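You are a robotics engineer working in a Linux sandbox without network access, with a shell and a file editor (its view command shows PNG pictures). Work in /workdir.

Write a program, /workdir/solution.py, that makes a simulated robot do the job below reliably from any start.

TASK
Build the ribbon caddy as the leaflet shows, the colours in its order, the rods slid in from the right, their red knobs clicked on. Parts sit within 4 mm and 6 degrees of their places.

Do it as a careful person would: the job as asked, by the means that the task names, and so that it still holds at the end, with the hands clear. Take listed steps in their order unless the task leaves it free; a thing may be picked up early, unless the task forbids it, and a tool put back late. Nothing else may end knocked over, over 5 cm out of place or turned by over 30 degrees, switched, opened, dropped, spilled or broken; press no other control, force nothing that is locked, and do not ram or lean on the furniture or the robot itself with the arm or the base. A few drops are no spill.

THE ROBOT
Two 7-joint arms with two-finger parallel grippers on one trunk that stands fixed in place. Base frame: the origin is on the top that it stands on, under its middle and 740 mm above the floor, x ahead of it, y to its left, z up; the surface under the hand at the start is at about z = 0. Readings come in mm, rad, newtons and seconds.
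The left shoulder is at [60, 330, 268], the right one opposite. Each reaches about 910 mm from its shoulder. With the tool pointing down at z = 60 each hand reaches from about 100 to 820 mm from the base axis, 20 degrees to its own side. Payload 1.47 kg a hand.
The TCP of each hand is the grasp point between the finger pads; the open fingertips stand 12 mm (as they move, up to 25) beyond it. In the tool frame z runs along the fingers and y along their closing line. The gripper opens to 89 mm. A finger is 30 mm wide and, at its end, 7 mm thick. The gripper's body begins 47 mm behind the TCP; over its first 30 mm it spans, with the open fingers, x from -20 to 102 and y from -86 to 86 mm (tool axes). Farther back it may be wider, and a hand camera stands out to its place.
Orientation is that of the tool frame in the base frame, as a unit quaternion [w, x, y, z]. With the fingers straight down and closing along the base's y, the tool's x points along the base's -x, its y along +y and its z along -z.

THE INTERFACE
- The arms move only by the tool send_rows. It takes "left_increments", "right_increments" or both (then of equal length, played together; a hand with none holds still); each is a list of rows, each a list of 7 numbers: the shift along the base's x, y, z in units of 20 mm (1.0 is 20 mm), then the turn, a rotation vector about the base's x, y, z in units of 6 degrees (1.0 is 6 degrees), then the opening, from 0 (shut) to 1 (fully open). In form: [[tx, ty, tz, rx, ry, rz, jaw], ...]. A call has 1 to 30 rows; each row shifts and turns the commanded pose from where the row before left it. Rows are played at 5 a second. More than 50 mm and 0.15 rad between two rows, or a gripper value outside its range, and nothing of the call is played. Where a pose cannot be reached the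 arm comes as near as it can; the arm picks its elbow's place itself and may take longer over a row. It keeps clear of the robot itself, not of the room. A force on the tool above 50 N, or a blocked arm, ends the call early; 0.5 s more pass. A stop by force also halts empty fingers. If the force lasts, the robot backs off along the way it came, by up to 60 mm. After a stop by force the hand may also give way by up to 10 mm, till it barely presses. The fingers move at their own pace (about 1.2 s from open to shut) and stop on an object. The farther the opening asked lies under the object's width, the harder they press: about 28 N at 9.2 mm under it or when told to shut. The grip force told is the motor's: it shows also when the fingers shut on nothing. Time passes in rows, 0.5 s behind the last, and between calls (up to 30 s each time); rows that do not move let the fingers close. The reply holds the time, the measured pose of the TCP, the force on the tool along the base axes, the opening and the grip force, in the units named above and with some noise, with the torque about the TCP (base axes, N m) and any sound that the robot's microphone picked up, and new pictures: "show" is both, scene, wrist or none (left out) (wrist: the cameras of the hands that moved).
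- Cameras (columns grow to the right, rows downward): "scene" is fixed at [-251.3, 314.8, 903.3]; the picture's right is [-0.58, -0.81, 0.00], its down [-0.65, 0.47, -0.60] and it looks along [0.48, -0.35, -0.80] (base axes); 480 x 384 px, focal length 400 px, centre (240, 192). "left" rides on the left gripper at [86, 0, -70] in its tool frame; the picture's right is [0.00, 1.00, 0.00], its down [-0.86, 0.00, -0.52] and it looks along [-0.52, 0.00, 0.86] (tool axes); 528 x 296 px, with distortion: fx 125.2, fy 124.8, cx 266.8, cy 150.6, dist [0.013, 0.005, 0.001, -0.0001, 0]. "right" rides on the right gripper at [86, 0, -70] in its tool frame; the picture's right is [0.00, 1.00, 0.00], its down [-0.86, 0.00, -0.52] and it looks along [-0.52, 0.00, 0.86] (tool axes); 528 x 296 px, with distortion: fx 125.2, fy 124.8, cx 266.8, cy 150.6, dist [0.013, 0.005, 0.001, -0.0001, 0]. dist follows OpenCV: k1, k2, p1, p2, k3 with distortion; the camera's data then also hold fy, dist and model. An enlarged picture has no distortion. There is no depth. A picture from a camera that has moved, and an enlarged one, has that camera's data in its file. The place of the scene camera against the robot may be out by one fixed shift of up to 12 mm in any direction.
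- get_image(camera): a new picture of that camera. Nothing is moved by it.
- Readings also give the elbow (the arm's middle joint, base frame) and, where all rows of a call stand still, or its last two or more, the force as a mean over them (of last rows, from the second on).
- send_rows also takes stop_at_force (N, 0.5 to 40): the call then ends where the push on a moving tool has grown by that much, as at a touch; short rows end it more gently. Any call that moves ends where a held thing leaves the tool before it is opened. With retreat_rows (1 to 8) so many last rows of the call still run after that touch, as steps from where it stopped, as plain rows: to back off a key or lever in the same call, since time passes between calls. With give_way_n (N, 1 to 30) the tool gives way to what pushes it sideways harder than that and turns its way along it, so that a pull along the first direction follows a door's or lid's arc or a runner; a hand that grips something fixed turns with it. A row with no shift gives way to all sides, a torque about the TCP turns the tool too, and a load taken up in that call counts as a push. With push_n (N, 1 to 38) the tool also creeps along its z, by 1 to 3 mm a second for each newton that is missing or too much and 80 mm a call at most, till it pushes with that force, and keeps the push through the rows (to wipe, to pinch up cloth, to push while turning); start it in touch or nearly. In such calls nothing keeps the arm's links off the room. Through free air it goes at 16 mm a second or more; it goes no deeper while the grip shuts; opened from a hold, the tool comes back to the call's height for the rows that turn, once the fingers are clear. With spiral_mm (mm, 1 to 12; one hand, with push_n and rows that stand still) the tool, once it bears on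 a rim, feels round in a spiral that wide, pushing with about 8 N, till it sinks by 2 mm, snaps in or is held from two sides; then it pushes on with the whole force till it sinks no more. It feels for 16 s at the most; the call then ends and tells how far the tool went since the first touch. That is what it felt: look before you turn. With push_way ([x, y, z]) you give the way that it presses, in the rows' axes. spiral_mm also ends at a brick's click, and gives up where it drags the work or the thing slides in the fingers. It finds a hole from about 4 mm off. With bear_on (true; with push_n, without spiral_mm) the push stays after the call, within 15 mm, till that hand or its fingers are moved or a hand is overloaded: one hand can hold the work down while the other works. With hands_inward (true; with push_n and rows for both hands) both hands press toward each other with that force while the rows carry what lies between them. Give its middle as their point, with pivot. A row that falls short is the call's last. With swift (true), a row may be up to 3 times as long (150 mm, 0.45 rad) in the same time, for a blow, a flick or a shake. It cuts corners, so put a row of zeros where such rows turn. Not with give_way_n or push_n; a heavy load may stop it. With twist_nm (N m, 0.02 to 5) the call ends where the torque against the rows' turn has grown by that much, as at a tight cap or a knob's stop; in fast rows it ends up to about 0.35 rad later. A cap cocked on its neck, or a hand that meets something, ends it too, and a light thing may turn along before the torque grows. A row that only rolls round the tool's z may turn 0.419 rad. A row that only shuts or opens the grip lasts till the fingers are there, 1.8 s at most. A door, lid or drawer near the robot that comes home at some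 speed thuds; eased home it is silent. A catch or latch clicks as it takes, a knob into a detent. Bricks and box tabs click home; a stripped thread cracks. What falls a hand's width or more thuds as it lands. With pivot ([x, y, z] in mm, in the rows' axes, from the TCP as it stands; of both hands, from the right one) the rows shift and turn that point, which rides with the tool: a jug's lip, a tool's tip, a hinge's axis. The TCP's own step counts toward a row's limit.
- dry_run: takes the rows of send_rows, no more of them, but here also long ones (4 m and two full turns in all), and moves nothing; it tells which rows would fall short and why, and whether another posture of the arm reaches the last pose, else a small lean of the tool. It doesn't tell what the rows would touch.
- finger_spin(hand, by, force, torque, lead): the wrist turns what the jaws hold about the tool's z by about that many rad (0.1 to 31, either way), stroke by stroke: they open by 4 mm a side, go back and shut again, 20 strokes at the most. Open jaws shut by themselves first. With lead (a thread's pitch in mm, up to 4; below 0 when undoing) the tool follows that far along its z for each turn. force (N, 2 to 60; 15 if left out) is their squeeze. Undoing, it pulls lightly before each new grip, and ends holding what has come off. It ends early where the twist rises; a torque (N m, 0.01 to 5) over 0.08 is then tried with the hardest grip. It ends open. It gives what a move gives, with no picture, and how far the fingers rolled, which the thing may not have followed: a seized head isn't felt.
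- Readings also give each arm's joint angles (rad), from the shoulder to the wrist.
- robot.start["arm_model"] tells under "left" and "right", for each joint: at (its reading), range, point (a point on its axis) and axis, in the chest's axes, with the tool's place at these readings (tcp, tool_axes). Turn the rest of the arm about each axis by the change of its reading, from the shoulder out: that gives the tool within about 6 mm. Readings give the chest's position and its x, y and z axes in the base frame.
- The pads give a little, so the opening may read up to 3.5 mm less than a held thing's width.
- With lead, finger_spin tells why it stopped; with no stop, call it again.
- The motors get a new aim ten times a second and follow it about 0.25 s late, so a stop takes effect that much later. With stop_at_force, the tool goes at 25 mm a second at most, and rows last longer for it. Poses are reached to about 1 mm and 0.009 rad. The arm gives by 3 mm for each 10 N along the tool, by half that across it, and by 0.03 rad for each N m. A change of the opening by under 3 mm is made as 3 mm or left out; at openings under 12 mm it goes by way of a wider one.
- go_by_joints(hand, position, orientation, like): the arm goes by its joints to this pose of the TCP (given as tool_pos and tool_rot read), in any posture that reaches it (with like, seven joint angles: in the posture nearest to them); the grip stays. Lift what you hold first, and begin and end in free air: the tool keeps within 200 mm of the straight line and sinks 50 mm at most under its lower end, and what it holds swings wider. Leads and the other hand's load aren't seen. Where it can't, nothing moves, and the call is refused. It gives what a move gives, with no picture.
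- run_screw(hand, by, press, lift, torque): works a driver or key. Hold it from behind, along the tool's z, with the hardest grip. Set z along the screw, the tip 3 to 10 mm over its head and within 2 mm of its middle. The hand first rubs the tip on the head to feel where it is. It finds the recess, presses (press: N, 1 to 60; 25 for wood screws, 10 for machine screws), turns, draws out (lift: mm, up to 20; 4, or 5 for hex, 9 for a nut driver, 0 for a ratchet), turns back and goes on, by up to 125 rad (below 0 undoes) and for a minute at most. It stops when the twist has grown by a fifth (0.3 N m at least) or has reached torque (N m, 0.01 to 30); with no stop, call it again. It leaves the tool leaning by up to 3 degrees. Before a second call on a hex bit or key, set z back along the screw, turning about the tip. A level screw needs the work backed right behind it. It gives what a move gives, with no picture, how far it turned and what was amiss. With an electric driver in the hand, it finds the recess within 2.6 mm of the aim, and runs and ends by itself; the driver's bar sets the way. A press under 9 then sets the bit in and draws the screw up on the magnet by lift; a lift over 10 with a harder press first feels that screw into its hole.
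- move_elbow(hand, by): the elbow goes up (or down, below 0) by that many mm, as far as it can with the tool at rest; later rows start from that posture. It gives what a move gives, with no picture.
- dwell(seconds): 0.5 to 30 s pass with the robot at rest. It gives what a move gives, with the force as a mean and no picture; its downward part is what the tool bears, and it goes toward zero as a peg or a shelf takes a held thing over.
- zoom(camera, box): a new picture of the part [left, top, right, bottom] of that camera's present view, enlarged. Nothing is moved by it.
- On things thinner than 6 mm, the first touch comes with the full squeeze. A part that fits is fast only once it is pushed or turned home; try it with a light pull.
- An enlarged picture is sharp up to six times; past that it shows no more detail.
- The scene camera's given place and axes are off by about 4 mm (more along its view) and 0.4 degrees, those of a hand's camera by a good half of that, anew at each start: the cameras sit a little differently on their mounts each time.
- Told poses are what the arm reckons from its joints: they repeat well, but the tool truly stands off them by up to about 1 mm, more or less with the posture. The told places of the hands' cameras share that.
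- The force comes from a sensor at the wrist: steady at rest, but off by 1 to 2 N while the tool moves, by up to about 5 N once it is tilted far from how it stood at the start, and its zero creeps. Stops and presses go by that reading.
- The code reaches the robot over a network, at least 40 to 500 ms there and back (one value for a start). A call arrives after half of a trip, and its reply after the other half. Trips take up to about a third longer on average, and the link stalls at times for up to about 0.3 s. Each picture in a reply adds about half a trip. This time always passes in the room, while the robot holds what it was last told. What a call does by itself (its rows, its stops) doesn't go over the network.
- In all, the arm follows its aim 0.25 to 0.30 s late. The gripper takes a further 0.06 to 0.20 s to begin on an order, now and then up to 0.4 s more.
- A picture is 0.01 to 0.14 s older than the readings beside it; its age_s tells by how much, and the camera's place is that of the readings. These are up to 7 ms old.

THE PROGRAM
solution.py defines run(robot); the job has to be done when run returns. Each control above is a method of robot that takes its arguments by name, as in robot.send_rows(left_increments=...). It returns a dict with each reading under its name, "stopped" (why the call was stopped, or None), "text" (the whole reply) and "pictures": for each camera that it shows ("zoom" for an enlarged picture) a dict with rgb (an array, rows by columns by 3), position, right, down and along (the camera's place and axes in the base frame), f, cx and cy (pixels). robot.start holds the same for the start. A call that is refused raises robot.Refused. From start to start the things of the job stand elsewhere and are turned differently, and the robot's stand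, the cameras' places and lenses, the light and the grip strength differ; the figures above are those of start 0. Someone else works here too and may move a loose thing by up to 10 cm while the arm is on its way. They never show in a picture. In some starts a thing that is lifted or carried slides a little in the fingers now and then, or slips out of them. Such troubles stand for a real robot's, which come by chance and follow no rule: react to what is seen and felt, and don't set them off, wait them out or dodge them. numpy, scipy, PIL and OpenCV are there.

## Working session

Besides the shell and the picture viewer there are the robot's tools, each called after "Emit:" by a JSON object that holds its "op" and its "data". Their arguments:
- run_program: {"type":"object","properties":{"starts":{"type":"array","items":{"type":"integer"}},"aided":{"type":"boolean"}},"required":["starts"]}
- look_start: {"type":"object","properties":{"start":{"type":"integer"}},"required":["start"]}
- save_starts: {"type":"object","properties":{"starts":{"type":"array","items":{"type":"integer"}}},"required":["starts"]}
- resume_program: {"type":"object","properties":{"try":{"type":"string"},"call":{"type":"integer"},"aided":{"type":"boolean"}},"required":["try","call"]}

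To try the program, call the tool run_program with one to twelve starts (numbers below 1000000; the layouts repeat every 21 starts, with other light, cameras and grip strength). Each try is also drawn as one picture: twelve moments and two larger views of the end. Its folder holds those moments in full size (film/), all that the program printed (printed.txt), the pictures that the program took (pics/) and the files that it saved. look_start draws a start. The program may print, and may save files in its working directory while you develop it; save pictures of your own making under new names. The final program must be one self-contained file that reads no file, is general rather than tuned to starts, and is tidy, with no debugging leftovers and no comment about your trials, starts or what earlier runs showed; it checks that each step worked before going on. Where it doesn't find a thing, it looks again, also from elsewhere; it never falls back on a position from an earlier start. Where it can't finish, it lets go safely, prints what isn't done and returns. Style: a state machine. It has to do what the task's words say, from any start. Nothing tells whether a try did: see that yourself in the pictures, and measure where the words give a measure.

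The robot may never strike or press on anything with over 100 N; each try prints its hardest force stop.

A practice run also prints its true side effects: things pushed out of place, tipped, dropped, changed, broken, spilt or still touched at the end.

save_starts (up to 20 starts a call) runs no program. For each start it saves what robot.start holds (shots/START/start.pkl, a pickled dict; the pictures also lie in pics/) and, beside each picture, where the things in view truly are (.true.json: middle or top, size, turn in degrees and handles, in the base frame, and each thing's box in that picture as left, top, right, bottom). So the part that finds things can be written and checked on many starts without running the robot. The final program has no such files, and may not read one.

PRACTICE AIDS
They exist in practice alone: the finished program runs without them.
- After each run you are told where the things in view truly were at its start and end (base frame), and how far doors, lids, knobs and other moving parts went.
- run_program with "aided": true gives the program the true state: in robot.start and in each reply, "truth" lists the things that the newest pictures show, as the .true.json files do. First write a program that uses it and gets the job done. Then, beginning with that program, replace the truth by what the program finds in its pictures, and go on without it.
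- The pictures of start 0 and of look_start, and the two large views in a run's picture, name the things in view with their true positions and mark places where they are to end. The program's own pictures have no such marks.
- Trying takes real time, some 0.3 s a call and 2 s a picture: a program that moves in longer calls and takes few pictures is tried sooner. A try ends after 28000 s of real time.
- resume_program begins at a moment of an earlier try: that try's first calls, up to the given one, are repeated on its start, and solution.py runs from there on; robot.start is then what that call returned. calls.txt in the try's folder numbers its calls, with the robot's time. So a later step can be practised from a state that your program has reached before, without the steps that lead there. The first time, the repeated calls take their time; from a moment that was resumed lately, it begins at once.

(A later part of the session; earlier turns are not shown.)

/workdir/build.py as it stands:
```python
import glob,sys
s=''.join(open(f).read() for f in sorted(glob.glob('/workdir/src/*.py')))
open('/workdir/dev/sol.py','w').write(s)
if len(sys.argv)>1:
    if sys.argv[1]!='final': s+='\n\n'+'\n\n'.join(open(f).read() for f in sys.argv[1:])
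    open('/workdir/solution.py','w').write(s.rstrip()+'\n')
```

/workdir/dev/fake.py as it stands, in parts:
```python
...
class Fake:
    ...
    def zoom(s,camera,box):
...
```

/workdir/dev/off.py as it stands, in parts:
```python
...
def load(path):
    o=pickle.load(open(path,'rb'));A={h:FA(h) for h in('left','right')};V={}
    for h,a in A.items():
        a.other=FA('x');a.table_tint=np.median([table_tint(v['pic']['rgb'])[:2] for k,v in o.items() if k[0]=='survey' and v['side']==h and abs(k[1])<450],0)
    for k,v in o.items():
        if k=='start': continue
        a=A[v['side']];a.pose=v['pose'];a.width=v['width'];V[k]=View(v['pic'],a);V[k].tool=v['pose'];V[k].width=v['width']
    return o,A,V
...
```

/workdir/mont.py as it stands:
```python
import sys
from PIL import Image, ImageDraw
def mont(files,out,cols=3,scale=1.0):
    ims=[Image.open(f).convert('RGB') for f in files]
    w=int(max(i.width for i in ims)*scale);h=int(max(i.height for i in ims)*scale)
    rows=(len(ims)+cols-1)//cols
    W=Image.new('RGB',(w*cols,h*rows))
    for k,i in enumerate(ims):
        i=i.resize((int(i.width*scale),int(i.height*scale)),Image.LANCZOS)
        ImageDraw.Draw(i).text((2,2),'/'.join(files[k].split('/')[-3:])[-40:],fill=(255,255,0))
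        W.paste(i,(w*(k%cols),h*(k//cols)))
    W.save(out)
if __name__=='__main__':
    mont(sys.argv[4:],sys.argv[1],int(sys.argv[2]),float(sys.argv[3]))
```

View /workdir/runs/048_start87/film.png

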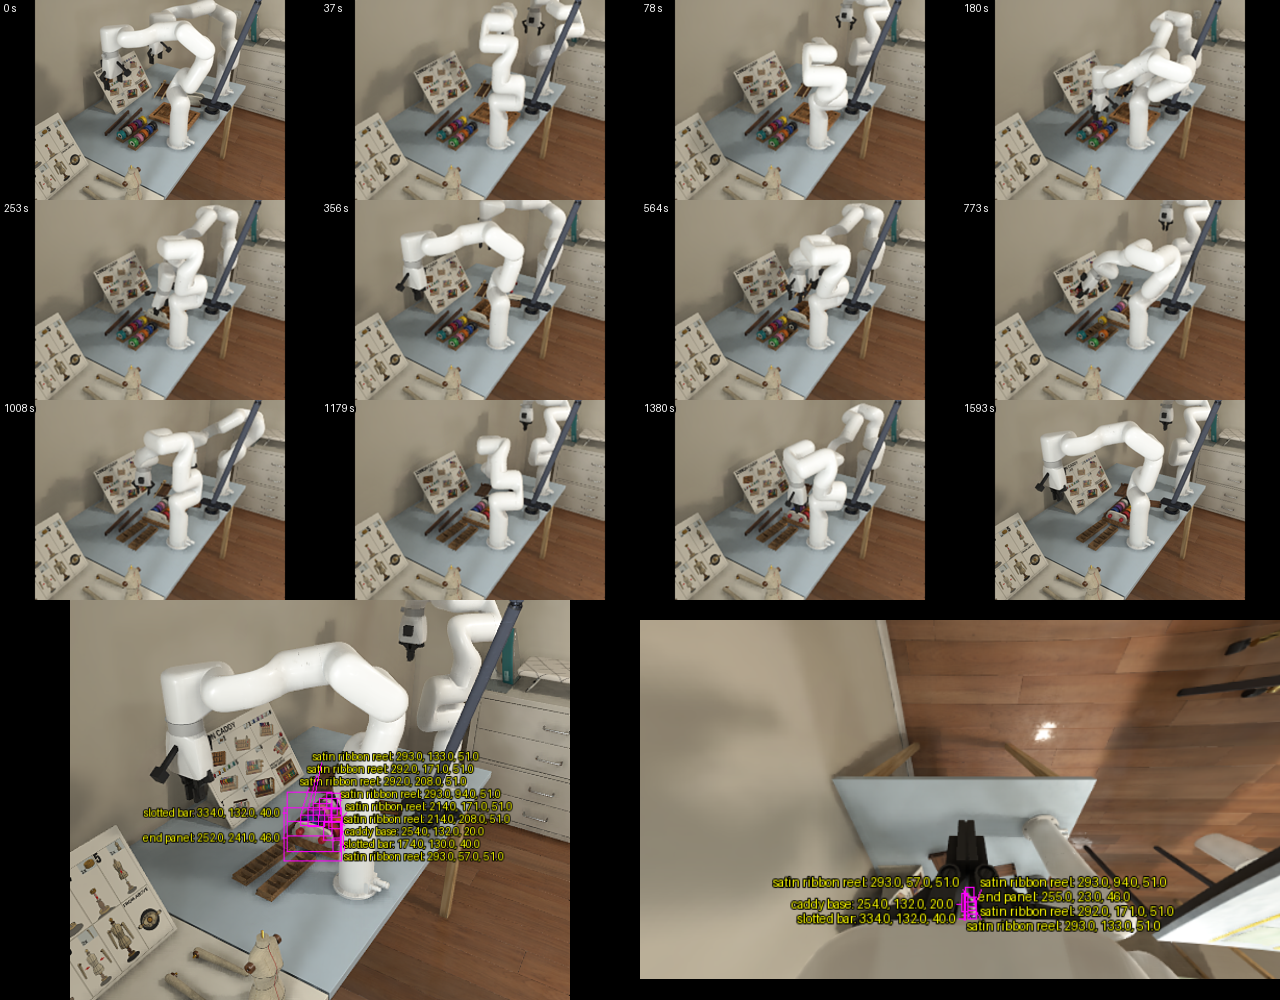

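```bash
cd /workdir; cp solution.py /tmp/solution_048.py; ls runs/048_start87 runs/048_start87/film; cat runs/048_start87/printed.txt; ls runs/048_start87/pics | tail -4
```

```text
runs/048_start87:
calls.txt
film
film.png
pics
printed.txt
solution.py

runs/048_start87/film:
00_0s.png
01_37s.png
02_78s.png
03_180s.png
04_253s.png
05_356s.png
06_564s.png
07_773s.png
08_1008s.png
09_1179s.png
10_1380s.png
11_1593s.png
GRASP: the end panel slipped out of the fingers
The ribbon caddy is built.
895_zoom.json
895_zoom.png
900_zoom.json
900_zoom.png
```

```bash
cd /workdir && python3 mont.py /tmp/m.png 2 1.4 $(for r in 048_start87 048_start92; do ls runs/$r/pics/*.png | sort -V | tail -2; done)
```

```text
(no output)
```

View /tmp/m.png

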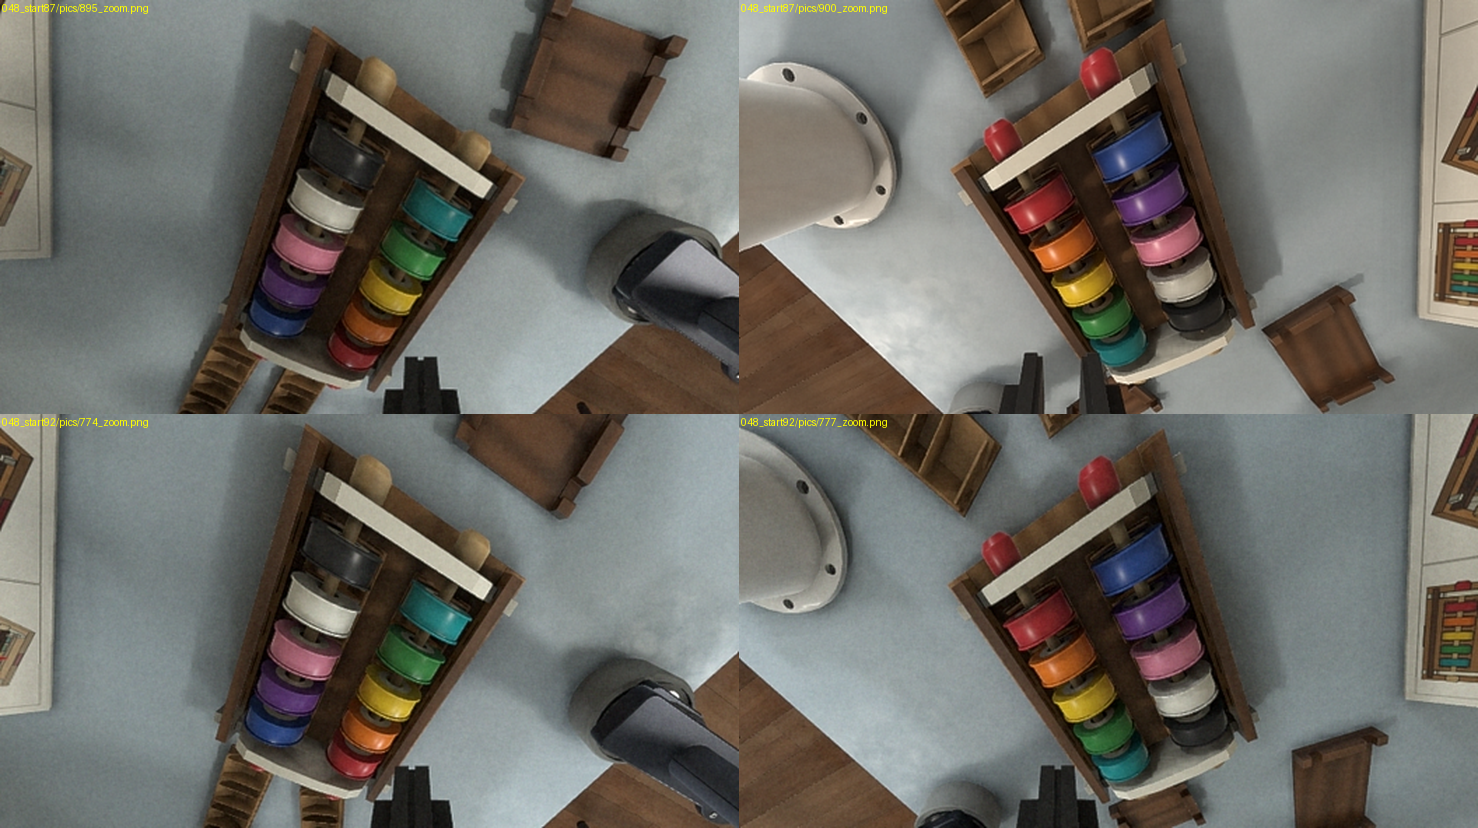

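```bash
cd /workdir && cat runs/048_start87/pics/895_zoom.json; echo; cat > /tmp/a3.py <<'E'
import glob,json,cv2,numpy as np,os
tiles=[]
for r in sorted(glob.glob('/workdir/runs/04[478]_start*')):
    best=None
    for j in sorted(glob.glob(r+'/pics/*zoom.json'))[:16]:
        d=json.load(open(j));d=d.get('camera',d)
        if not isinstance(d,dict): d=json.load(open(j))
        p=np.array(d['position'])
        if p[0]>380 and abs(p[1])<200:
            im=cv2.imread(j[:-5]+'.png')
            u,v=np.meshgrid(np.linspace(420,-420,840),np.linspace(330,0,330))
            P=np.stack([575+v*0.45,u,v*0.89],-1)-p
            z=P@d['along'];px=np.stack([d['f']*(P@d['right'])/z+d['cx'],d['f']*(P@d['down'])/z+d['cy']],-1).astype(np.float32)
            t=cv2.remap(im,px,None,cv2.INTER_CUBIC)
            if best is None or (t.sum(2)>0).sum()>(best.sum(2)>0).sum(): best=t
    if best is not None:
        cv2.putText(best,r[-11:],(5,20),0,.6,(0,255,255),2);tiles.append(cv2.resize(best,None,fx=.72,fy=.72))
while len(tiles)%3: tiles.append(tiles[0]*0)
cv2.imwrite('/tmp/m.png',np.vstack([np.hstack(tiles[i:i+3]) for i in range(0,len(tiles),3)]))
E
python3 /tmp/a3.py
```

```text
{"position": [255.9, 18.2, 311.2], "right": [-0.8579, -0.5139, 0.0016], "down": [-0.4382, 0.7331, 0.5201], "along": [-0.2685, 0.4455, -0.8541], "f": 223.6, "cx": 296.7, "cy": 229.6, "age_s": 0.033}
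```

View /tmp/m.png

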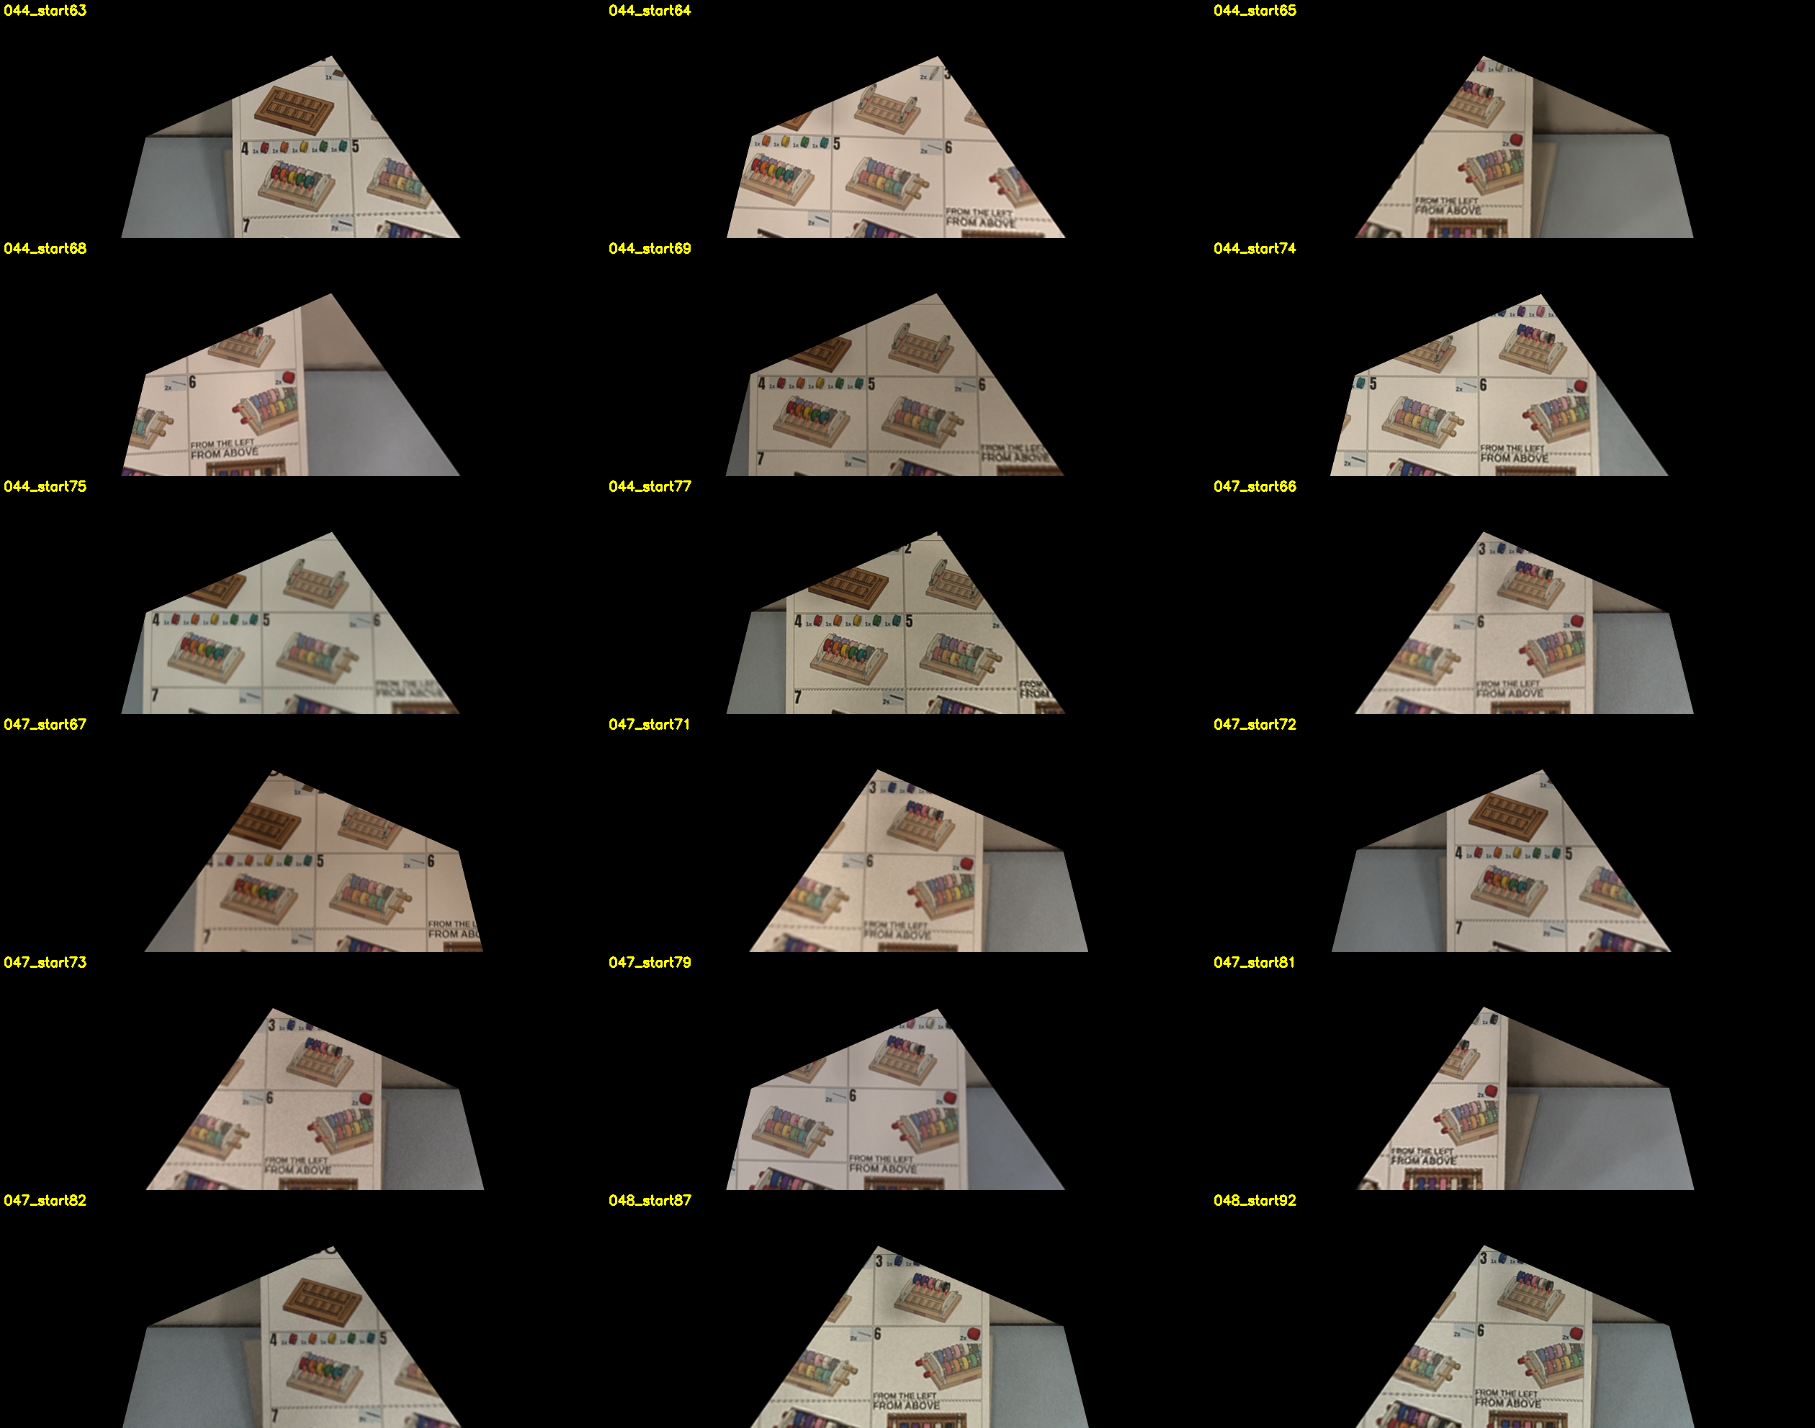

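```bash
cd /workdir && echo "dict()" > dev/cfg.txt && python3 build.py dev/trace.py
```

```text
(no output)
```

Emit:
{"op": "run_program", "data": {"starts": [91,97,99,101,86,84,85,89,90,95], "aided": true}}

```text
start 91: the program ran to its end; ended at 1784 s after 885 calls; force stops 0; side effects: none; picture: runs/049_start91/film.png
truly, at the start (base frame, mm): caddy base middle [282.0, -161.0, 20.0], turned -82.0 degrees; end panel middle [274.0, -352.0, 40.0], turned -8.0 degrees; slotted bar middle [417.0, 171.0, 12.0], turned -87.0 degrees; end panel middle [267.0, -400.0, 40.0], turned -8.0 degrees; slotted bar middle [477.0, 159.0, 12.0], turned -90.0 degrees; satin ribbon reel middle [289.0, 184.0, 31.0], turned -168.0 degrees; satin ribbon reel middle [133.0, 165.0, 31.0], turned -142.0 degrees; satin ribbon reel middle [308.0, 98.0, 31.0], turned -168.0 degrees; satin ribbon reel middle [271.0, 270.0, 31.0], turned -168.0 degrees; satin ribbon reel middle [161.0, 131.0, 31.0], turned -142.0 degrees; satin ribbon reel middle [299.0, 141.0, 31.0], turned -168.0 degrees; satin ribbon reel middle [106.0, 200.0, 31.0], turned -142.0 degrees; satin ribbon reel middle [280.0, 227.0, 31.0], turned -168.0 degrees; satin ribbon reel middle [188.0, 96.0, 31.0], turned -142.0 degrees; reel rod middle [426.0, -370.0, 17.0], turned 180.0 degrees; reel rod middle [482.0, -370.0, 17.0], turned 180.0 degrees
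truly, at the end (base frame, mm): caddy base middle [283.0, -107.0, 20.0], turned -89.0 degrees; end panel middle [281.0, 2.0, 46.0], turned 1.0 degrees; slotted bar middle [362.0, -107.0, 40.0], turned -90.0 degrees; end panel middle [283.0, -216.0, 46.0], turned 1.0 degrees; slotted bar middle [202.0, -109.0, 40.0], turned -90.0 degrees; satin ribbon reel middle [243.0, -32.0, 51.0], turned -179.0 degrees; satin ribbon reel middle [243.0, -69.0, 51.0], turned -177.0 degrees; satin ribbon reel middle [244.0, -108.0, 51.0], turned -180.0 degrees; satin ribbon reel middle [244.0, -146.0, 51.0], turned 1.0 degrees; satin ribbon reel middle [244.0, -184.0, 51.0], turned 1.0 degrees; satin ribbon reel middle [321.0, -31.0, 51.0], turned -179.0 degrees; satin ribbon reel middle [321.0, -68.0, 51.0], turned 1.0 degrees; satin ribbon reel middle [321.0, -106.0, 51.0], turned 180.0 degrees; satin ribbon reel middle [322.0, -146.0, 51.0], turned 1.0 degrees; satin ribbon reel middle [322.0, -183.0, 51.0], turned 1.0 degrees; reel rod middle [321.0, -111.0, 52.0], turned -180.0 degrees
ALIGN: the base is not where it had been seen
The ribbon caddy is built.

start 97: the program ran to its end; ended at 1805 s after 873 calls; force stops 0; side effects: none; picture: runs/049_start97/film.png
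truly, at the start (base frame, mm): caddy base middle [295.0, -137.0, 20.0], turned 93.0 degrees; end panel middle [264.0, -367.0, 40.0], turned -25.0 degrees; slotted bar middle [410.0, 166.0, 12.0], turned -79.0 degrees; end panel middle [243.0, -410.0, 40.0], turned -25.0 degrees; slotted bar middle [486.0, 139.0, 12.0], turned -94.0 degrees; satin ribbon reel middle [274.0, 155.0, 31.0], turned -146.0 degrees; satin ribbon reel middle [125.0, 139.0, 31.0], turned -174.0 degrees; satin ribbon reel middle [324.0, 82.0, 31.0], turned -146.0 degrees; satin ribbon reel middle [116.0, 226.0, 31.0], turned -174.0 degrees; satin ribbon reel middle [225.0, 227.0, 31.0], turned -146.0 degrees; satin ribbon reel middle [129.0, 95.0, 31.0], turned -174.0 degrees; satin ribbon reel middle [299.0, 118.0, 31.0], turned -146.0 degrees; satin ribbon reel middle [120.0, 182.0, 31.0], turned -174.0 degrees; satin ribbon reel middle [250.0, 191.0, 31.0], turned -146.0 degrees; satin ribbon reel middle [134.0, 51.0, 31.0], turned -174.0 degrees; reel rod middle [426.0, -370.0, 17.0], turned 180.0 degrees
truly, at the end (base frame, mm): caddy base middle [295.0, -120.0, 20.0], turned -91.0 degrees; end panel middle [296.0, -11.0, 46.0], turned 0.0 degrees; slotted bar middle [214.0, -120.0, 40.0], turned -91.0 degrees; end panel middle [294.0, -229.0, 46.0], turned 0.0 degrees; slotted bar middle [375.0, -120.0, 40.0], turned -91.0 degrees; satin ribbon reel middle [257.0, -44.0, 51.0], turned -1.0 degrees; satin ribbon reel middle [257.0, -80.0, 51.0], turned 179.0 degrees; satin ribbon reel middle [256.0, -119.0, 51.0], turned -179.0 degrees; satin ribbon reel middle [256.0, -158.0, 51.0], turned 179.0 degrees; satin ribbon reel middle [255.0, -196.0, 51.0], turned -1.0 degrees; satin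 ribbon reel middle [335.0, -43.0, 51.0], turned -1.0 degrees; satin ribbon reel middle [335.0, -82.0, 51.0], turned -1.0 degrees; satin ribbon reel middle [334.0, -121.0, 51.0], turned 179.0 degrees; satin ribbon reel middle [334.0, -158.0, 51.0], turned -1.0 degrees; satin ribbon reel middle [333.0, -196.0, 51.0], turned -1.0 degrees; reel rod middle [334.0, -124.0, 52.0], turned 179.0 degrees
APPROACH: the base is not where it had been seen
ALIGN: the black reel has slid in the fingers
The ribbon caddy is built.

start 99: the program ran to its end; ended at 1834 s after 1069 calls; force stops 0; side effects: none; picture: runs/049_start99/film.png
truly, at the start (base frame, mm): caddy base middle [201.0, 22.0, 20.0], turned 66.0 degrees; end panel middle [235.0, -240.0, 40.0], turned -2.0 degrees; slotted bar middle [379.0, 348.0, 12.0], turned -92.0 degrees; end panel middle [233.0, -288.0, 40.0], turned -2.0 degrees; slotted bar middle [416.0, 344.0, 12.0], turned -87.0 degrees; satin ribbon reel middle [309.0, 321.0, 31.0], turned -179.0 degrees; satin ribbon reel middle [193.0, 338.0, 31.0], turned -179.0 degrees; satin ribbon reel middle [310.0, 233.0, 31.0], turned -179.0 degrees; satin ribbon reel middle [192.0, 426.0, 31.0], turned -179.0 degrees; satin ribbon reel middle [308.0, 409.0, 31.0], turned -179.0 degrees; satin ribbon reel middle [194.0, 294.0, 31.0], turned -179.0 degrees; satin ribbon reel middle [309.0, 277.0, 31.0], turned -179.0 degrees; satin ribbon reel middle [192.0, 382.0, 31.0], turned -179.0 degrees; satin ribbon reel middle [309.0, 365.0, 31.0], turned -179.0 degrees; satin ribbon reel middle [194.0, 250.0, 31.0], turned -179.0 degrees; reel rod middle [376.0, -220.0, 17.0], turned 180.0 degrees
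truly, at the end (base frame, mm): caddy base middle [346.0, 62.0, 20.0], turned -91.0 degrees; end panel middle [347.0, 170.0, 46.0], turned 179.0 degrees; slotted bar middle [266.0, 62.0, 40.0], turned -91.0 degrees; end panel middle [344.0, -48.0, 46.0], turned -1.0 degrees; slotted bar middle [426.0, 60.0, 40.0], turned -91.0 degrees; satin ribbon reel middle [308.0, 138.0, 51.0], turned -1.0 degrees; satin ribbon reel middle [308.0, 101.0, 51.0], turned -1.0 degrees; satin ribbon reel middle [307.0, 63.0, 51.0], turned -1.0 degrees; satin ribbon reel middle [307.0, 23.0, 51.0], turned -1.0 degrees; satin ribbon reel middle [306.0, -15.0, 51.0], turned -1.0 degrees; satin ribbon reel middle [386.0, 136.0, 51.0], turned -1.0 degrees; satin ribbon reel middle [386.0, 100.0, 51.0], turned 179.0 degrees; satin ribbon reel middle [385.0, 62.0, 51.0], turned -2.0 degrees; satin ribbon reel middle [384.0, 22.0, 51.0], turned -1.0 degrees; satin ribbon reel middle [384.0, -16.0, 51.0], turned 179.0 degrees; reel rod middle [385.0, 58.0, 52.0], turned 179.0 degrees
CARRY: the base slipped out of the fingers
SET_DOWN: the base slipped out of the fingers
ALIGN: the end panel has slid in the fingers
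SLIDE_ROD: the rod stopped 243 mm short
ALIGN: the rod has slid in the fingers
REVIEW: the slotted bar does not sit in its seat
SURVEY: the base was not found
The ribbon caddy is built.

start 101: the program ran to its end; ended at 1600 s after 845 calls; force stops 0; side effects: none; picture: runs/049_start101/film.png
truly, at the start (base frame, mm): caddy base middle [286.0, -133.0, 20.0], turned -94.0 degrees; end panel middle [294.0, -355.0, 40.0], turned -15.0 degrees; slotted bar middle [418.0, 209.0, 12.0], turned -94.0 degrees; end panel middle [282.0, -402.0, 40.0], turned -15.0 degrees; slotted bar middle [483.0, 172.0, 12.0], turned 95.0 degrees; satin ribbon reel middle [324.0, 214.0, 31.0], turned 160.0 degrees; satin ribbon reel middle [192.0, 209.0, 31.0], turned 178.0 degrees; satin ribbon reel middle [294.0, 131.0, 31.0], turned 160.0 degrees; satin ribbon reel middle [196.0, 297.0, 31.0], turned 178.0 degrees; satin ribbon reel middle [354.0, 297.0, 31.0], turned 160.0 degrees; satin ribbon reel middle [191.0, 165.0, 31.0], turned 178.0 degrees; satin ribbon reel middle [309.0, 173.0, 31.0], turned 160.0 degrees; satin ribbon reel middle [194.0, 253.0, 31.0], turned 178.0 degrees; satin ribbon reel middle [339.0, 256.0, 31.0], turned 160.0 degrees; satin ribbon reel middle [189.0, 121.0, 31.0], turned 178.0 degrees; reel rod middle [426.0, -370.0, 17.0], turned -180.0 degrees
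truly, at the end (base frame, mm): caddy base middle [286.0, -133.0, 20.0], turned -94.0 degrees; end panel middle [293.0, -24.0, 46.0], turned -4.0 degrees; slotted bar middle [205.0, -127.0, 40.0], turned -94.0 degrees; end panel middle [277.0, -242.0, 46.0], turned -4.0 degrees; slotted bar middle [365.0, -139.0, 40.0], turned 86.0 degrees; satin ribbon reel middle [252.0, -55.0, 51.0], turned 176.0 degrees; satin ribbon reel middle [250.0, -91.0, 51.0], turned -6.0 degrees; satin ribbon reel middle [247.0, -130.0, 51.0], turned -4.0 degrees; satin ribbon reel middle [244.0, -169.0, 51.0], turned 176.0 degrees; satin ribbon reel middle [241.0, -205.0, 51.0], turned -4.0 degrees; satin ribbon reel middle [330.0, -60.0, 51.0], turned -4.0 degrees; satin ribbon reel middle [327.0, -97.0, 51.0], turned -4.0 degrees; satin ribbon reel middle [325.0, -135.0, 51.0], turned -4.0 degrees; satin ribbon reel middle [322.0, -173.0, 51.0], turned -4.0 degrees; satin ribbon reel middle [319.0, -212.0, 51.0], turned -4.0 degrees; reel rod middle [324.0, -140.0, 52.0], turned 176.0 degrees
ALIGN: the end panel has slid in the fingers
GRASP: the end panel slipped out of the fingers
The ribbon caddy is built.

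start 86: the program ran to its end; ended at 1266 s after 757 calls; force stops 0; side effects: none; picture: runs/049_start86/film.png
truly, at the start (base frame, mm): caddy base middle [226.0, 125.0, 20.0], turned -173.0 degrees; end panel middle [273.0, -38.0, 40.0], turned 15.0 degrees; slotted bar middle [502.0, 552.0, 12.0], turned -87.0 degrees; end panel middle [285.0, -84.0, 40.0], turned 15.0 degrees; slotted bar middle [383.0, 462.0, 12.0], turned -87.0 degrees; satin ribbon reel middle [309.0, 492.0, 31.0], turned -177.0 degrees; satin ribbon reel middle [194.0, 470.0, 31.0], turned -177.0 degrees; satin ribbon reel middle [313.0, 405.0, 31.0], turned -177.0 degrees; satin ribbon reel middle [190.0, 558.0, 31.0], turned -177.0 degrees; satin ribbon reel middle [305.0, 580.0, 31.0], turned -177.0 degrees; satin ribbon reel middle [196.0, 426.0, 31.0], turned -177.0 degrees; satin ribbon reel middle [311.0, 449.0, 31.0], turned -177.0 degrees; satin ribbon reel middle [192.0, 514.0, 31.0], turned -177.0 degrees; satin ribbon reel middle [307.0, 536.0, 31.0], turned -177.0 degrees; satin ribbon reel middle [198.0, 382.0, 31.0], turned -177.0 degrees; reel rod middle [413.0, -68.0, 17.0], turned -177.0 degrees
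truly, at the end (base frame, mm): caddy base middle [266.0, 171.0, 20.0], turned -90.0 degrees; end panel middle [265.0, 280.0, 46.0], turned 1.0 degrees; slotted bar middle [185.0, 170.0, 40.0], turned 90.0 degrees; end panel middle [266.0, 62.0, 46.0], turned 0.0 degrees; slotted bar middle [345.0, 172.0, 40.0], turned -90.0 degrees; satin ribbon reel middle [226.0, 247.0, 51.0], turned -180.0 degrees; satin ribbon reel middle [227.0, 210.0, 51.0], turned -180.0 degrees; satin ribbon reel middle [227.0, 172.0, 51.0], turned -169.0 degrees; satin ribbon reel middle [227.0, 132.0, 51.0], turned -180.0 degrees; satin ribbon reel middle [227.0, 94.0, 51.0], turned -180.0 degrees; satin ribbon reel middle [304.0, 246.0, 51.0], turned 0.0 degrees; satin ribbon reel middle [305.0, 210.0, 51.0], turned 0.0 degrees; satin ribbon reel middle [305.0, 172.0, 51.0], turned 0.0 degrees; satin ribbon reel middle [305.0, 133.0, 51.0], turned 2.0 degrees; satin ribbon reel middle [305.0, 95.0, 51.0], turned 0.0 degrees; reel rod middle [304.0, 168.0, 52.0], turned -180.0 degrees
The ribbon caddy is built.

start 84: the program ran to its end; ended at 1395 s after 803 calls; force stops 0; side effects: none; picture: runs/049_start84/film.png
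truly, at the start (base frame, mm): caddy base middle [270.0, -113.0, 20.0], turned -90.0 degrees; end panel middle [278.0, -393.0, 40.0], turned -28.0 degrees; slotted bar middle [420.0, 160.0, 12.0], turned -90.0 degrees; end panel middle [255.0, -435.0, 40.0], turned -28.0 degrees; slotted bar middle [455.0, -25.0, 12.0], turned 89.0 degrees; satin ribbon reel middle [317.0, 146.0, 31.0], turned 152.0 degrees; satin ribbon reel middle [118.0, 88.0, 31.0], turned -174.0 degrees; satin ribbon reel middle [275.0, 69.0, 31.0], turned 152.0 degrees; satin ribbon reel middle [108.0, 175.0, 31.0], turned -174.0 degrees; satin ribbon reel middle [359.0, 223.0, 31.0], turned 152.0 degrees; satin ribbon reel middle [123.0, 44.0, 31.0], turned -174.0 degrees; satin ribbon reel middle [296.0, 107.0, 31.0], turned 152.0 degrees; satin ribbon reel middle [113.0, 131.0, 31.0], turned -174.0 degrees; satin ribbon reel middle [338.0, 185.0, 31.0], turned 152.0 degrees; satin ribbon reel middle [128.0, 0.0, 31.0], turned -174.0 degrees; reel rod middle [402.0, -438.0, 17.0], turned -177.0 degrees
truly, at the end (base frame, mm): caddy base middle [314.0, -139.0, 20.0], turned -90.0 degrees; end panel middle [315.0, -30.0, 46.0], turned -1.0 degrees; slotted bar middle [234.0, -138.0, 40.0], turned -90.0 degrees; end panel middle [313.0, -248.0, 46.0], turned 0.0 degrees; slotted bar middle [394.0, -140.0, 40.0], turned 90.0 degrees; satin ribbon reel middle [276.0, -62.0, 51.0], turned 0.0 degrees; satin ribbon reel middle [276.0, -100.0, 51.0], turned 0.0 degrees; satin ribbon reel middle [275.0, -138.0, 51.0], turned -166.0 degrees; satin ribbon reel middle [275.0, -178.0, 51.0], turned 180.0 degrees; satin ribbon reel middle [275.0, -215.0, 51.0], turned 0.0 degrees; satin ribbon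 reel middle [354.0, -64.0, 51.0], turned 0.0 degrees; satin ribbon reel middle [354.0, -101.0, 51.0], turned 0.0 degrees; satin ribbon reel middle [353.0, -140.0, 51.0], turned 180.0 degrees; satin ribbon reel middle [353.0, -178.0, 51.0], turned 180.0 degrees; satin ribbon reel middle [353.0, -216.0, 51.0], turned 0.0 degrees; reel rod middle [353.0, -142.0, 52.0], turned 0.0 degrees
The ribbon caddy is built.

start 85: the program ran to its end; ended at 1500 s after 852 calls; force stops 0; side effects: none; picture: runs/049_start85/film.png
truly, at the start (base frame, mm): caddy base middle [213.0, 31.0, 20.0], turned -2.0 degrees; slotted bar middle [386.0, 345.0, 12.0], turned 78.0 degrees; end panel middle [215.0, -240.0, 40.0], turned 28.0 degrees; slotted bar middle [465.0, 261.0, 12.0], turned 80.0 degrees; satin ribbon reel middle [303.0, 312.0, 31.0], turned 177.0 degrees; satin ribbon reel middle [169.0, 259.0, 31.0], turned 174.0 degrees; satin ribbon reel middle [298.0, 224.0, 31.0], turned 177.0 degrees; satin ribbon reel middle [178.0, 347.0, 31.0], turned 174.0 degrees; satin ribbon reel middle [308.0, 400.0, 31.0], turned 177.0 degrees; satin ribbon reel middle [164.0, 215.0, 31.0], turned 174.0 degrees; satin ribbon reel middle [301.0, 268.0, 31.0], turned 177.0 degrees; satin ribbon reel middle [174.0, 303.0, 31.0], turned 174.0 degrees; satin ribbon reel middle [305.0, 356.0, 31.0], turned 177.0 degrees; satin ribbon reel middle [160.0, 172.0, 31.0], turned 174.0 degrees; reel rod middle [392.0, -334.0, 17.0], turned 175.0 degrees; reel rod middle [448.0, -339.0, 17.0], turned 175.0 degrees
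truly, at the end (base frame, mm): caddy base middle [315.0, 21.0, 20.0], turned -90.0 degrees; end panel middle [316.0, 130.0, 46.0], turned 180.0 degrees; slotted bar middle [234.0, 21.0, 40.0], turned 89.0 degrees; end panel middle [314.0, -88.0, 46.0], turned 0.0 degrees; slotted bar middle [395.0, 21.0, 40.0], turned 89.0 degrees; satin ribbon reel middle [276.0, 97.0, 51.0], turned 0.0 degrees; satin ribbon reel middle [276.0, 60.0, 51.0], turned 180.0 degrees; satin ribbon reel middle [276.0, 21.0, 51.0], turned -179.0 degrees; satin ribbon reel middle [276.0, -17.0, 51.0], turned 180.0 degrees; satin ribbon reel middle [276.0, -55.0, 51.0], turned 0.0 degrees; satin ribbon reel middle [354.0, 96.0, 51.0], turned 0.0 degrees; satin ribbon reel middle [354.0, 60.0, 51.0], turned 0.0 degrees; satin ribbon reel middle [354.0, 21.0, 51.0], turned 0.0 degrees; satin ribbon reel middle [354.0, -18.0, 51.0], turned 0.0 degrees; satin ribbon reel middle [354.0, -56.0, 51.0], turned 180.0 degrees; reel rod middle [354.0, 18.0, 52.0], turned -1.0 degrees
ALIGN: the blue reel has slid in the fingers
ALIGN: the pink reel has slid in the fingers
ALIGN: the green reel has slid in the fingers
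ALIGN: the green reel has slid in the fingers
ALIGN: the rod has slid in the fingers
REVIEW: the slotted bar does not sit in its seat
The ribbon caddy is built.

start 89: the program ran to its end; ended at 1430 s after 734 calls; force stops 0; side effects: none; picture: runs/049_start89/film.png
truly, at the start (base frame, mm): caddy base middle [251.0, 76.0, 20.0], turned 109.0 degrees; end panel middle [215.0, -158.0, 40.0], turned 10.0 degrees; slotted bar middle [441.0, 339.0, 12.0], turned -91.0 degrees; end panel middle [223.0, -205.0, 40.0], turned 10.0 degrees; slotted bar middle [470.0, 360.0, 12.0], turned -90.0 degrees; satin ribbon reel middle [341.0, 406.0, 31.0], turned -175.0 degrees; satin ribbon reel middle [207.0, 363.0, 31.0], turned -174.0 degrees; satin ribbon reel middle [349.0, 318.0, 31.0], turned -175.0 degrees; satin ribbon reel middle [198.0, 450.0, 31.0], turned -174.0 degrees; satin ribbon reel middle [333.0, 493.0, 31.0], turned -175.0 degrees; satin ribbon reel middle [211.0, 319.0, 31.0], turned -174.0 degrees; satin ribbon reel middle [345.0, 362.0, 31.0], turned -175.0 degrees; satin ribbon reel middle [202.0, 406.0, 31.0], turned -174.0 degrees; satin ribbon reel middle [337.0, 449.0, 31.0], turned -175.0 degrees; satin ribbon reel middle [216.0, 275.0, 31.0], turned -174.0 degrees; reel rod middle [464.0, -187.0, 17.0], turned -167.0 degrees
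truly, at the end (base frame, mm): caddy base middle [294.0, 53.0, 20.0], turned -90.0 degrees; end panel middle [295.0, 162.0, 46.0], turned -1.0 degrees; slotted bar middle [374.0, 53.0, 40.0], turned -91.0 degrees; end panel middle [293.0, -56.0, 46.0], turned 179.0 degrees; slotted bar middle [214.0, 55.0, 40.0], turned -91.0 degrees; satin ribbon reel middle [256.0, 129.0, 51.0], turned 0.0 degrees; satin ribbon reel middle [255.0, 92.0, 51.0], turned 180.0 degrees; satin ribbon reel middle [255.0, 54.0, 51.0], turned 174.0 degrees; satin ribbon reel middle [255.0, 15.0, 51.0], turned -1.0 degrees; satin ribbon reel middle [255.0, -23.0, 51.0], turned 180.0 degrees; satin ribbon reel middle [333.0, 129.0, 51.0], turned 0.0 degrees; satin ribbon reel middle [333.0, 92.0, 51.0], turned 0.0 degrees; satin ribbon reel middle [333.0, 54.0, 51.0], turned 0.0 degrees; satin ribbon reel middle [333.0, 14.0, 51.0], turned 0.0 degrees; satin ribbon reel middle [333.0, -24.0, 51.0], turned 0.0 degrees; reel rod middle [333.0, 50.0, 52.0], turned 180.0 degrees
The ribbon caddy is built.

start 90: the program ran to its end; ended at 1447 s after 802 calls; force stops 0; side effects: none; picture: runs/049_start90/film.png
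truly, at the start (base frame, mm): caddy base middle [173.0, -55.0, 20.0], turned -93.0 degrees; end panel middle [288.0, -284.0, 40.0], turned -19.0 degrees; slotted bar middle [372.0, -11.0, 12.0], turned -90.0 degrees; end panel middle [272.0, -330.0, 40.0], turned -19.0 degrees; slotted bar middle [280.0, 441.0, 12.0], turned 170.0 degrees; satin ribbon reel middle [339.0, 245.0, 31.0], turned 179.0 degrees; satin ribbon reel middle [202.0, 238.0, 31.0], turned 160.0 degrees; satin ribbon reel middle [338.0, 157.0, 31.0], turned 179.0 degrees; satin ribbon reel middle [232.0, 321.0, 31.0], turned 160.0 degrees; satin ribbon reel middle [340.0, 333.0, 31.0], turned 179.0 degrees; satin ribbon reel middle [186.0, 197.0, 31.0], turned 160.0 degrees; satin ribbon reel middle [339.0, 201.0, 31.0], turned 179.0 degrees; satin ribbon reel middle [217.0, 279.0, 31.0], turned 160.0 degrees; satin ribbon reel middle [340.0, 289.0, 31.0], turned 179.0 degrees; satin ribbon reel middle [171.0, 155.0, 31.0], turned 160.0 degrees; reel rod middle [415.0, -248.0, 17.0], turned -178.0 degrees
truly, at the end (base frame, mm): caddy base middle [226.0, -60.0, 20.0], turned -83.0 degrees; end panel middle [212.0, 48.0, 46.0], turned 7.0 degrees; slotted bar middle [304.0, -50.0, 40.0], turned -83.0 degrees; end panel middle [238.0, -168.0, 46.0], turned 7.0 degrees; slotted bar middle [146.0, -70.0, 40.0], turned -83.0 degrees; satin ribbon reel middle [178.0, 10.0, 51.0], turned -173.0 degrees; satin ribbon reel middle [182.0, -26.0, 51.0], turned 7.0 degrees; satin ribbon reel middle [187.0, -65.0, 51.0], turned -173.0 degrees; satin ribbon reel middle [192.0, -103.0, 51.0], turned 7.0 degrees; satin ribbon reel middle [196.0, -140.0, 51.0], turned 7.0 degrees; satin ribbon reel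 middle [255.0, 20.0, 51.0], turned 7.0 degrees; satin ribbon reel middle [260.0, -17.0, 51.0], turned 7.0 degrees; satin ribbon reel middle [265.0, -56.0, 51.0], turned 7.0 degrees; satin ribbon reel middle [269.0, -93.0, 51.0], turned -173.0 degrees; satin ribbon reel middle [273.0, -130.0, 51.0], turned 7.0 degrees; reel rod middle [264.0, -58.0, 52.0], turned -173.0 degrees
ALIGN: the blue reel has slid in the fingers
ALIGN: the pink reel has slid in the fingers
ALIGN: the green reel has slid in the fingers
The ribbon caddy is built.

start 95: the program ran to its end; ended at 1349 s after 761 calls; force stops 0; side effects: none; picture: runs/049_start95/film.png
truly, at the start (base frame, mm): caddy base middle [228.0, 65.0, 20.0], turned -88.0 degrees; end panel middle [236.0, -161.0, 40.0], turned 2.0 degrees; slotted bar middle [423.0, 388.0, 12.0], turned 96.0 degrees; end panel middle [238.0, -209.0, 40.0], turned 2.0 degrees; slotted bar middle [480.0, 372.0, 12.0], turned -95.0 degrees; satin ribbon reel middle [320.0, 370.0, 31.0], turned 180.0 degrees; satin ribbon reel middle [238.0, 329.0, 31.0], turned -178.0 degrees; satin ribbon reel middle [320.0, 282.0, 31.0], turned 180.0 degrees; satin ribbon reel middle [234.0, 417.0, 31.0], turned -178.0 degrees; satin ribbon reel middle [320.0, 458.0, 31.0], turned 180.0 degrees; satin ribbon reel middle [239.0, 285.0, 31.0], turned -178.0 degrees; satin ribbon reel middle [320.0, 326.0, 31.0], turned 180.0 degrees; satin ribbon reel middle [236.0, 373.0, 31.0], turned -178.0 degrees; satin ribbon reel middle [320.0, 414.0, 31.0], turned 180.0 degrees; satin ribbon reel middle [241.0, 241.0, 31.0], turned -178.0 degrees; reel rod middle [365.0, -89.0, 17.0], turned -178.0 degrees
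truly, at the end (base frame, mm): caddy base middle [221.0, 11.0, 20.0], turned -90.0 degrees; end panel middle [222.0, 120.0, 46.0], turned 0.0 degrees; slotted bar middle [301.0, 10.0, 40.0], turned 90.0 degrees; end panel middle [220.0, -98.0, 46.0], turned 0.0 degrees; slotted bar middle [141.0, 11.0, 40.0], turned -90.0 degrees; satin ribbon reel middle [182.0, 87.0, 51.0], turned 180.0 degrees; satin ribbon reel middle [182.0, 50.0, 51.0], turned -1.0 degrees; satin ribbon reel middle [182.0, 10.0, 51.0], turned 170.0 degrees; satin ribbon reel middle [182.0, -28.0, 51.0], turned 0.0 degrees; satin ribbon reel middle [182.0, -66.0, 51.0], turned 180.0 degrees; satin ribbon reel middle [260.0, 87.0, 51.0], turned 180.0 degrees; satin ribbon reel middle [260.0, 50.0, 51.0], turned 180.0 degrees; satin ribbon reel middle [260.0, 11.0, 51.0], turned 0.0 degrees; satin ribbon reel middle [260.0, -27.0, 51.0], turned 180.0 degrees; satin ribbon reel middle [260.0, -65.0, 51.0], turned 0.0 degrees; reel rod middle [260.0, 7.0, 52.0], turned 0.0 degrees
The ribbon caddy is built.
```

```bash
cd /workdir; grep -n -B8 -A12 '!! SLIDE_ROD' runs/049_start99/log.txt | cut -c1-230; echo; grep -n -B14 -A16 '!! REVIEW' runs/049_start99/log.txt | cut -c1-230
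```

```text
324-   feel right 8 N short -0.9 off [-0.4   0.91  0.91  0.   -0.16 -0.35] F [-0.6  0.  -0.1] M [ 0.   -0.08 -0.02] w 38.2
325-   confirm rod 0.93 fill 0.78 [-0.01  0.04 -0.    0.    0.   -0.03] d 119
326-[610 1054s] CARRY
327-[611 1056s] ALIGN
328-   confirm base 0.87 fill 0.75 [-0.33  0.75  0.21 -0.    0.   -0.02] d 120
329-   feel right 6 N short -0.1 off [-0.71  0.7   0.12 -0.01  0.1   0.11] F [-0.6 -0.1 -0.2] M [ 0.01 -0.07 -0.02] w 23.8
330-   measure base 0.92 [-0.49  0.03 -0.47  0.15  0.05 -0.13] part 0.93 fill 0.74 [ 0.12  0.05 -0.02  0.   -0.15  0.1 ] rel [378.68 -40.31  54.45] lean [-0.7 -0. ] d [121, 122, 123, 124, 125]
331-[622 1067s] SLIDE_ROD
332:  !! SLIDE_ROD the rod stopped 243 mm short
333-[632 1080s] RECOVER
334-[634 1084s] CHOOSE
335-[634 1084s] CARRY
336-[635 1086s] ALIGN
337-   confirm base 0.87 fill 0.72 [-1.8   0.56  0.25 -0.    0.   -0.08] d 126
338-   feel right 6 N short 0.2 off [ 0.98  0.15  0.02  0.01 -0.04 -0.05] F [-0.6 -0.1  0. ] M [ 0.   -0.07 -0.01] w 23.8
339-   measure base 0.91 [ 0.73 -0.53 -0.23  0.01  0.01 -0.15] part 0.93 fill 0.80 [ 0.06  0.   -0.11  0.   -0.19  0.13] rel [379.25 -37.44  51.01] lean [-0.6  0.1] d [127, 128, 129, 130, 131]
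340-  !! ALIGN the rod has slid in the fingers
341-[646 1096s] RECOVER
342-[648 1104s] CHOOSE
343-[648 1104s] CARRY
344-[649 1105s] ALIGN

433-[871 1498s] CARRY
434-[872 1500s] ALIGN
435-   confirm base 0.90 fill 0.46 [ 0.05  0.22  0.14 -0.    0.   -0.19] d 171
436-   feel left 6 N short -0.6 off [ 0.33  0.27  0.55  0.08  0.21 -0.  ] F [-0.2  0.4  0.5] M [-0.06 -0.03  0.  ] w 10.1
437-   slide search cpu 4 [ 1.44  0.17  1.93 -0.19 -0.16  0.21]
438-   measure base 0.93 [-1.74  0.8  -0.32 -0.   -0.    0.12] part 0.91 fill 0.55 [-1.47  0.08 -1.19 -0.12  0.02  0.05] rel [  2.21 -81.01  73.3 ] lean [-0.   0.2] d [172, 173]
439-   cpu 7
440-[878 1508s] LOWER
441-   feel left 5 N short 6.3 off [ 0.59 -0.   -6.33  0.    0.16  0.  ] F [0.  0.2 0.4] M [-0.03 -0.01  0.  ] w 10.1
442-   feel left 5 N short 0.3 off [-0.5   0.11 -0.27 -0.   -0.16 -0.  ] F [0.  0.2 0.4] M [-0.03  0.    0.  ] w 10.1
443-   feel left 5 N short 0.1 off [-0.12 -0.1  -0.1   0.    0.    0.  ] F [0.2 0.2 0.5] M [-0.03  0.02  0.  ] w 10.1
444-   feel left 5 N short 4.7 off [ 0.48 -0.2  -4.73  0.    0.    0.  ] F [-0.1  0.1  1.7] M [ 0.1  -0.03 -0.01] w 10.1
445-[888 1528s] REVIEW
446-   measure base 0.41 [ 4.1   0.1  -0.59 -0.   -0.04 -0.04] part 0.79 fill 0.69 [-0.48 -0.29  0.09 -0.22  0.04  0.03] rel [ -4.51 -80.39  28.67] lean [ 5.  -3.4] d [174, 175]
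447:  !! REVIEW the slotted bar does not sit in its seat
448-   truth slotted bar [ 0.32 -0.53 -1.36] -91.0 0
449-[894 1534s] RECOVER
450-[894 1534s] SURVEY
451-   find base 14 0.05 [263. 312.  22.] s0 | 0.02 [ 317. -235.   22.] s0
452-   find base 2 0.23 [347.  71.  23.] s0
453-   find base 4 0.26 [347.  72.  23.] s0
454-  !! SURVEY the base was not found
455-   cpu 23
456-[954 1620s] RECOVER
457-[954 1620s] SURVEY
458-   find base 14 0.08 [262. 310.  22.] s0 | 0.03 [ 313. -239.   22.] s0
459-   find base 2 0.43 [345.  63.  23.] s0
460-   find base 4 0.54 [346.  61.  23.] s0
461-   cpu 23
462-[1012 1715s] FIND_PARTS
463-[1012 1715s] CHOOSE
```

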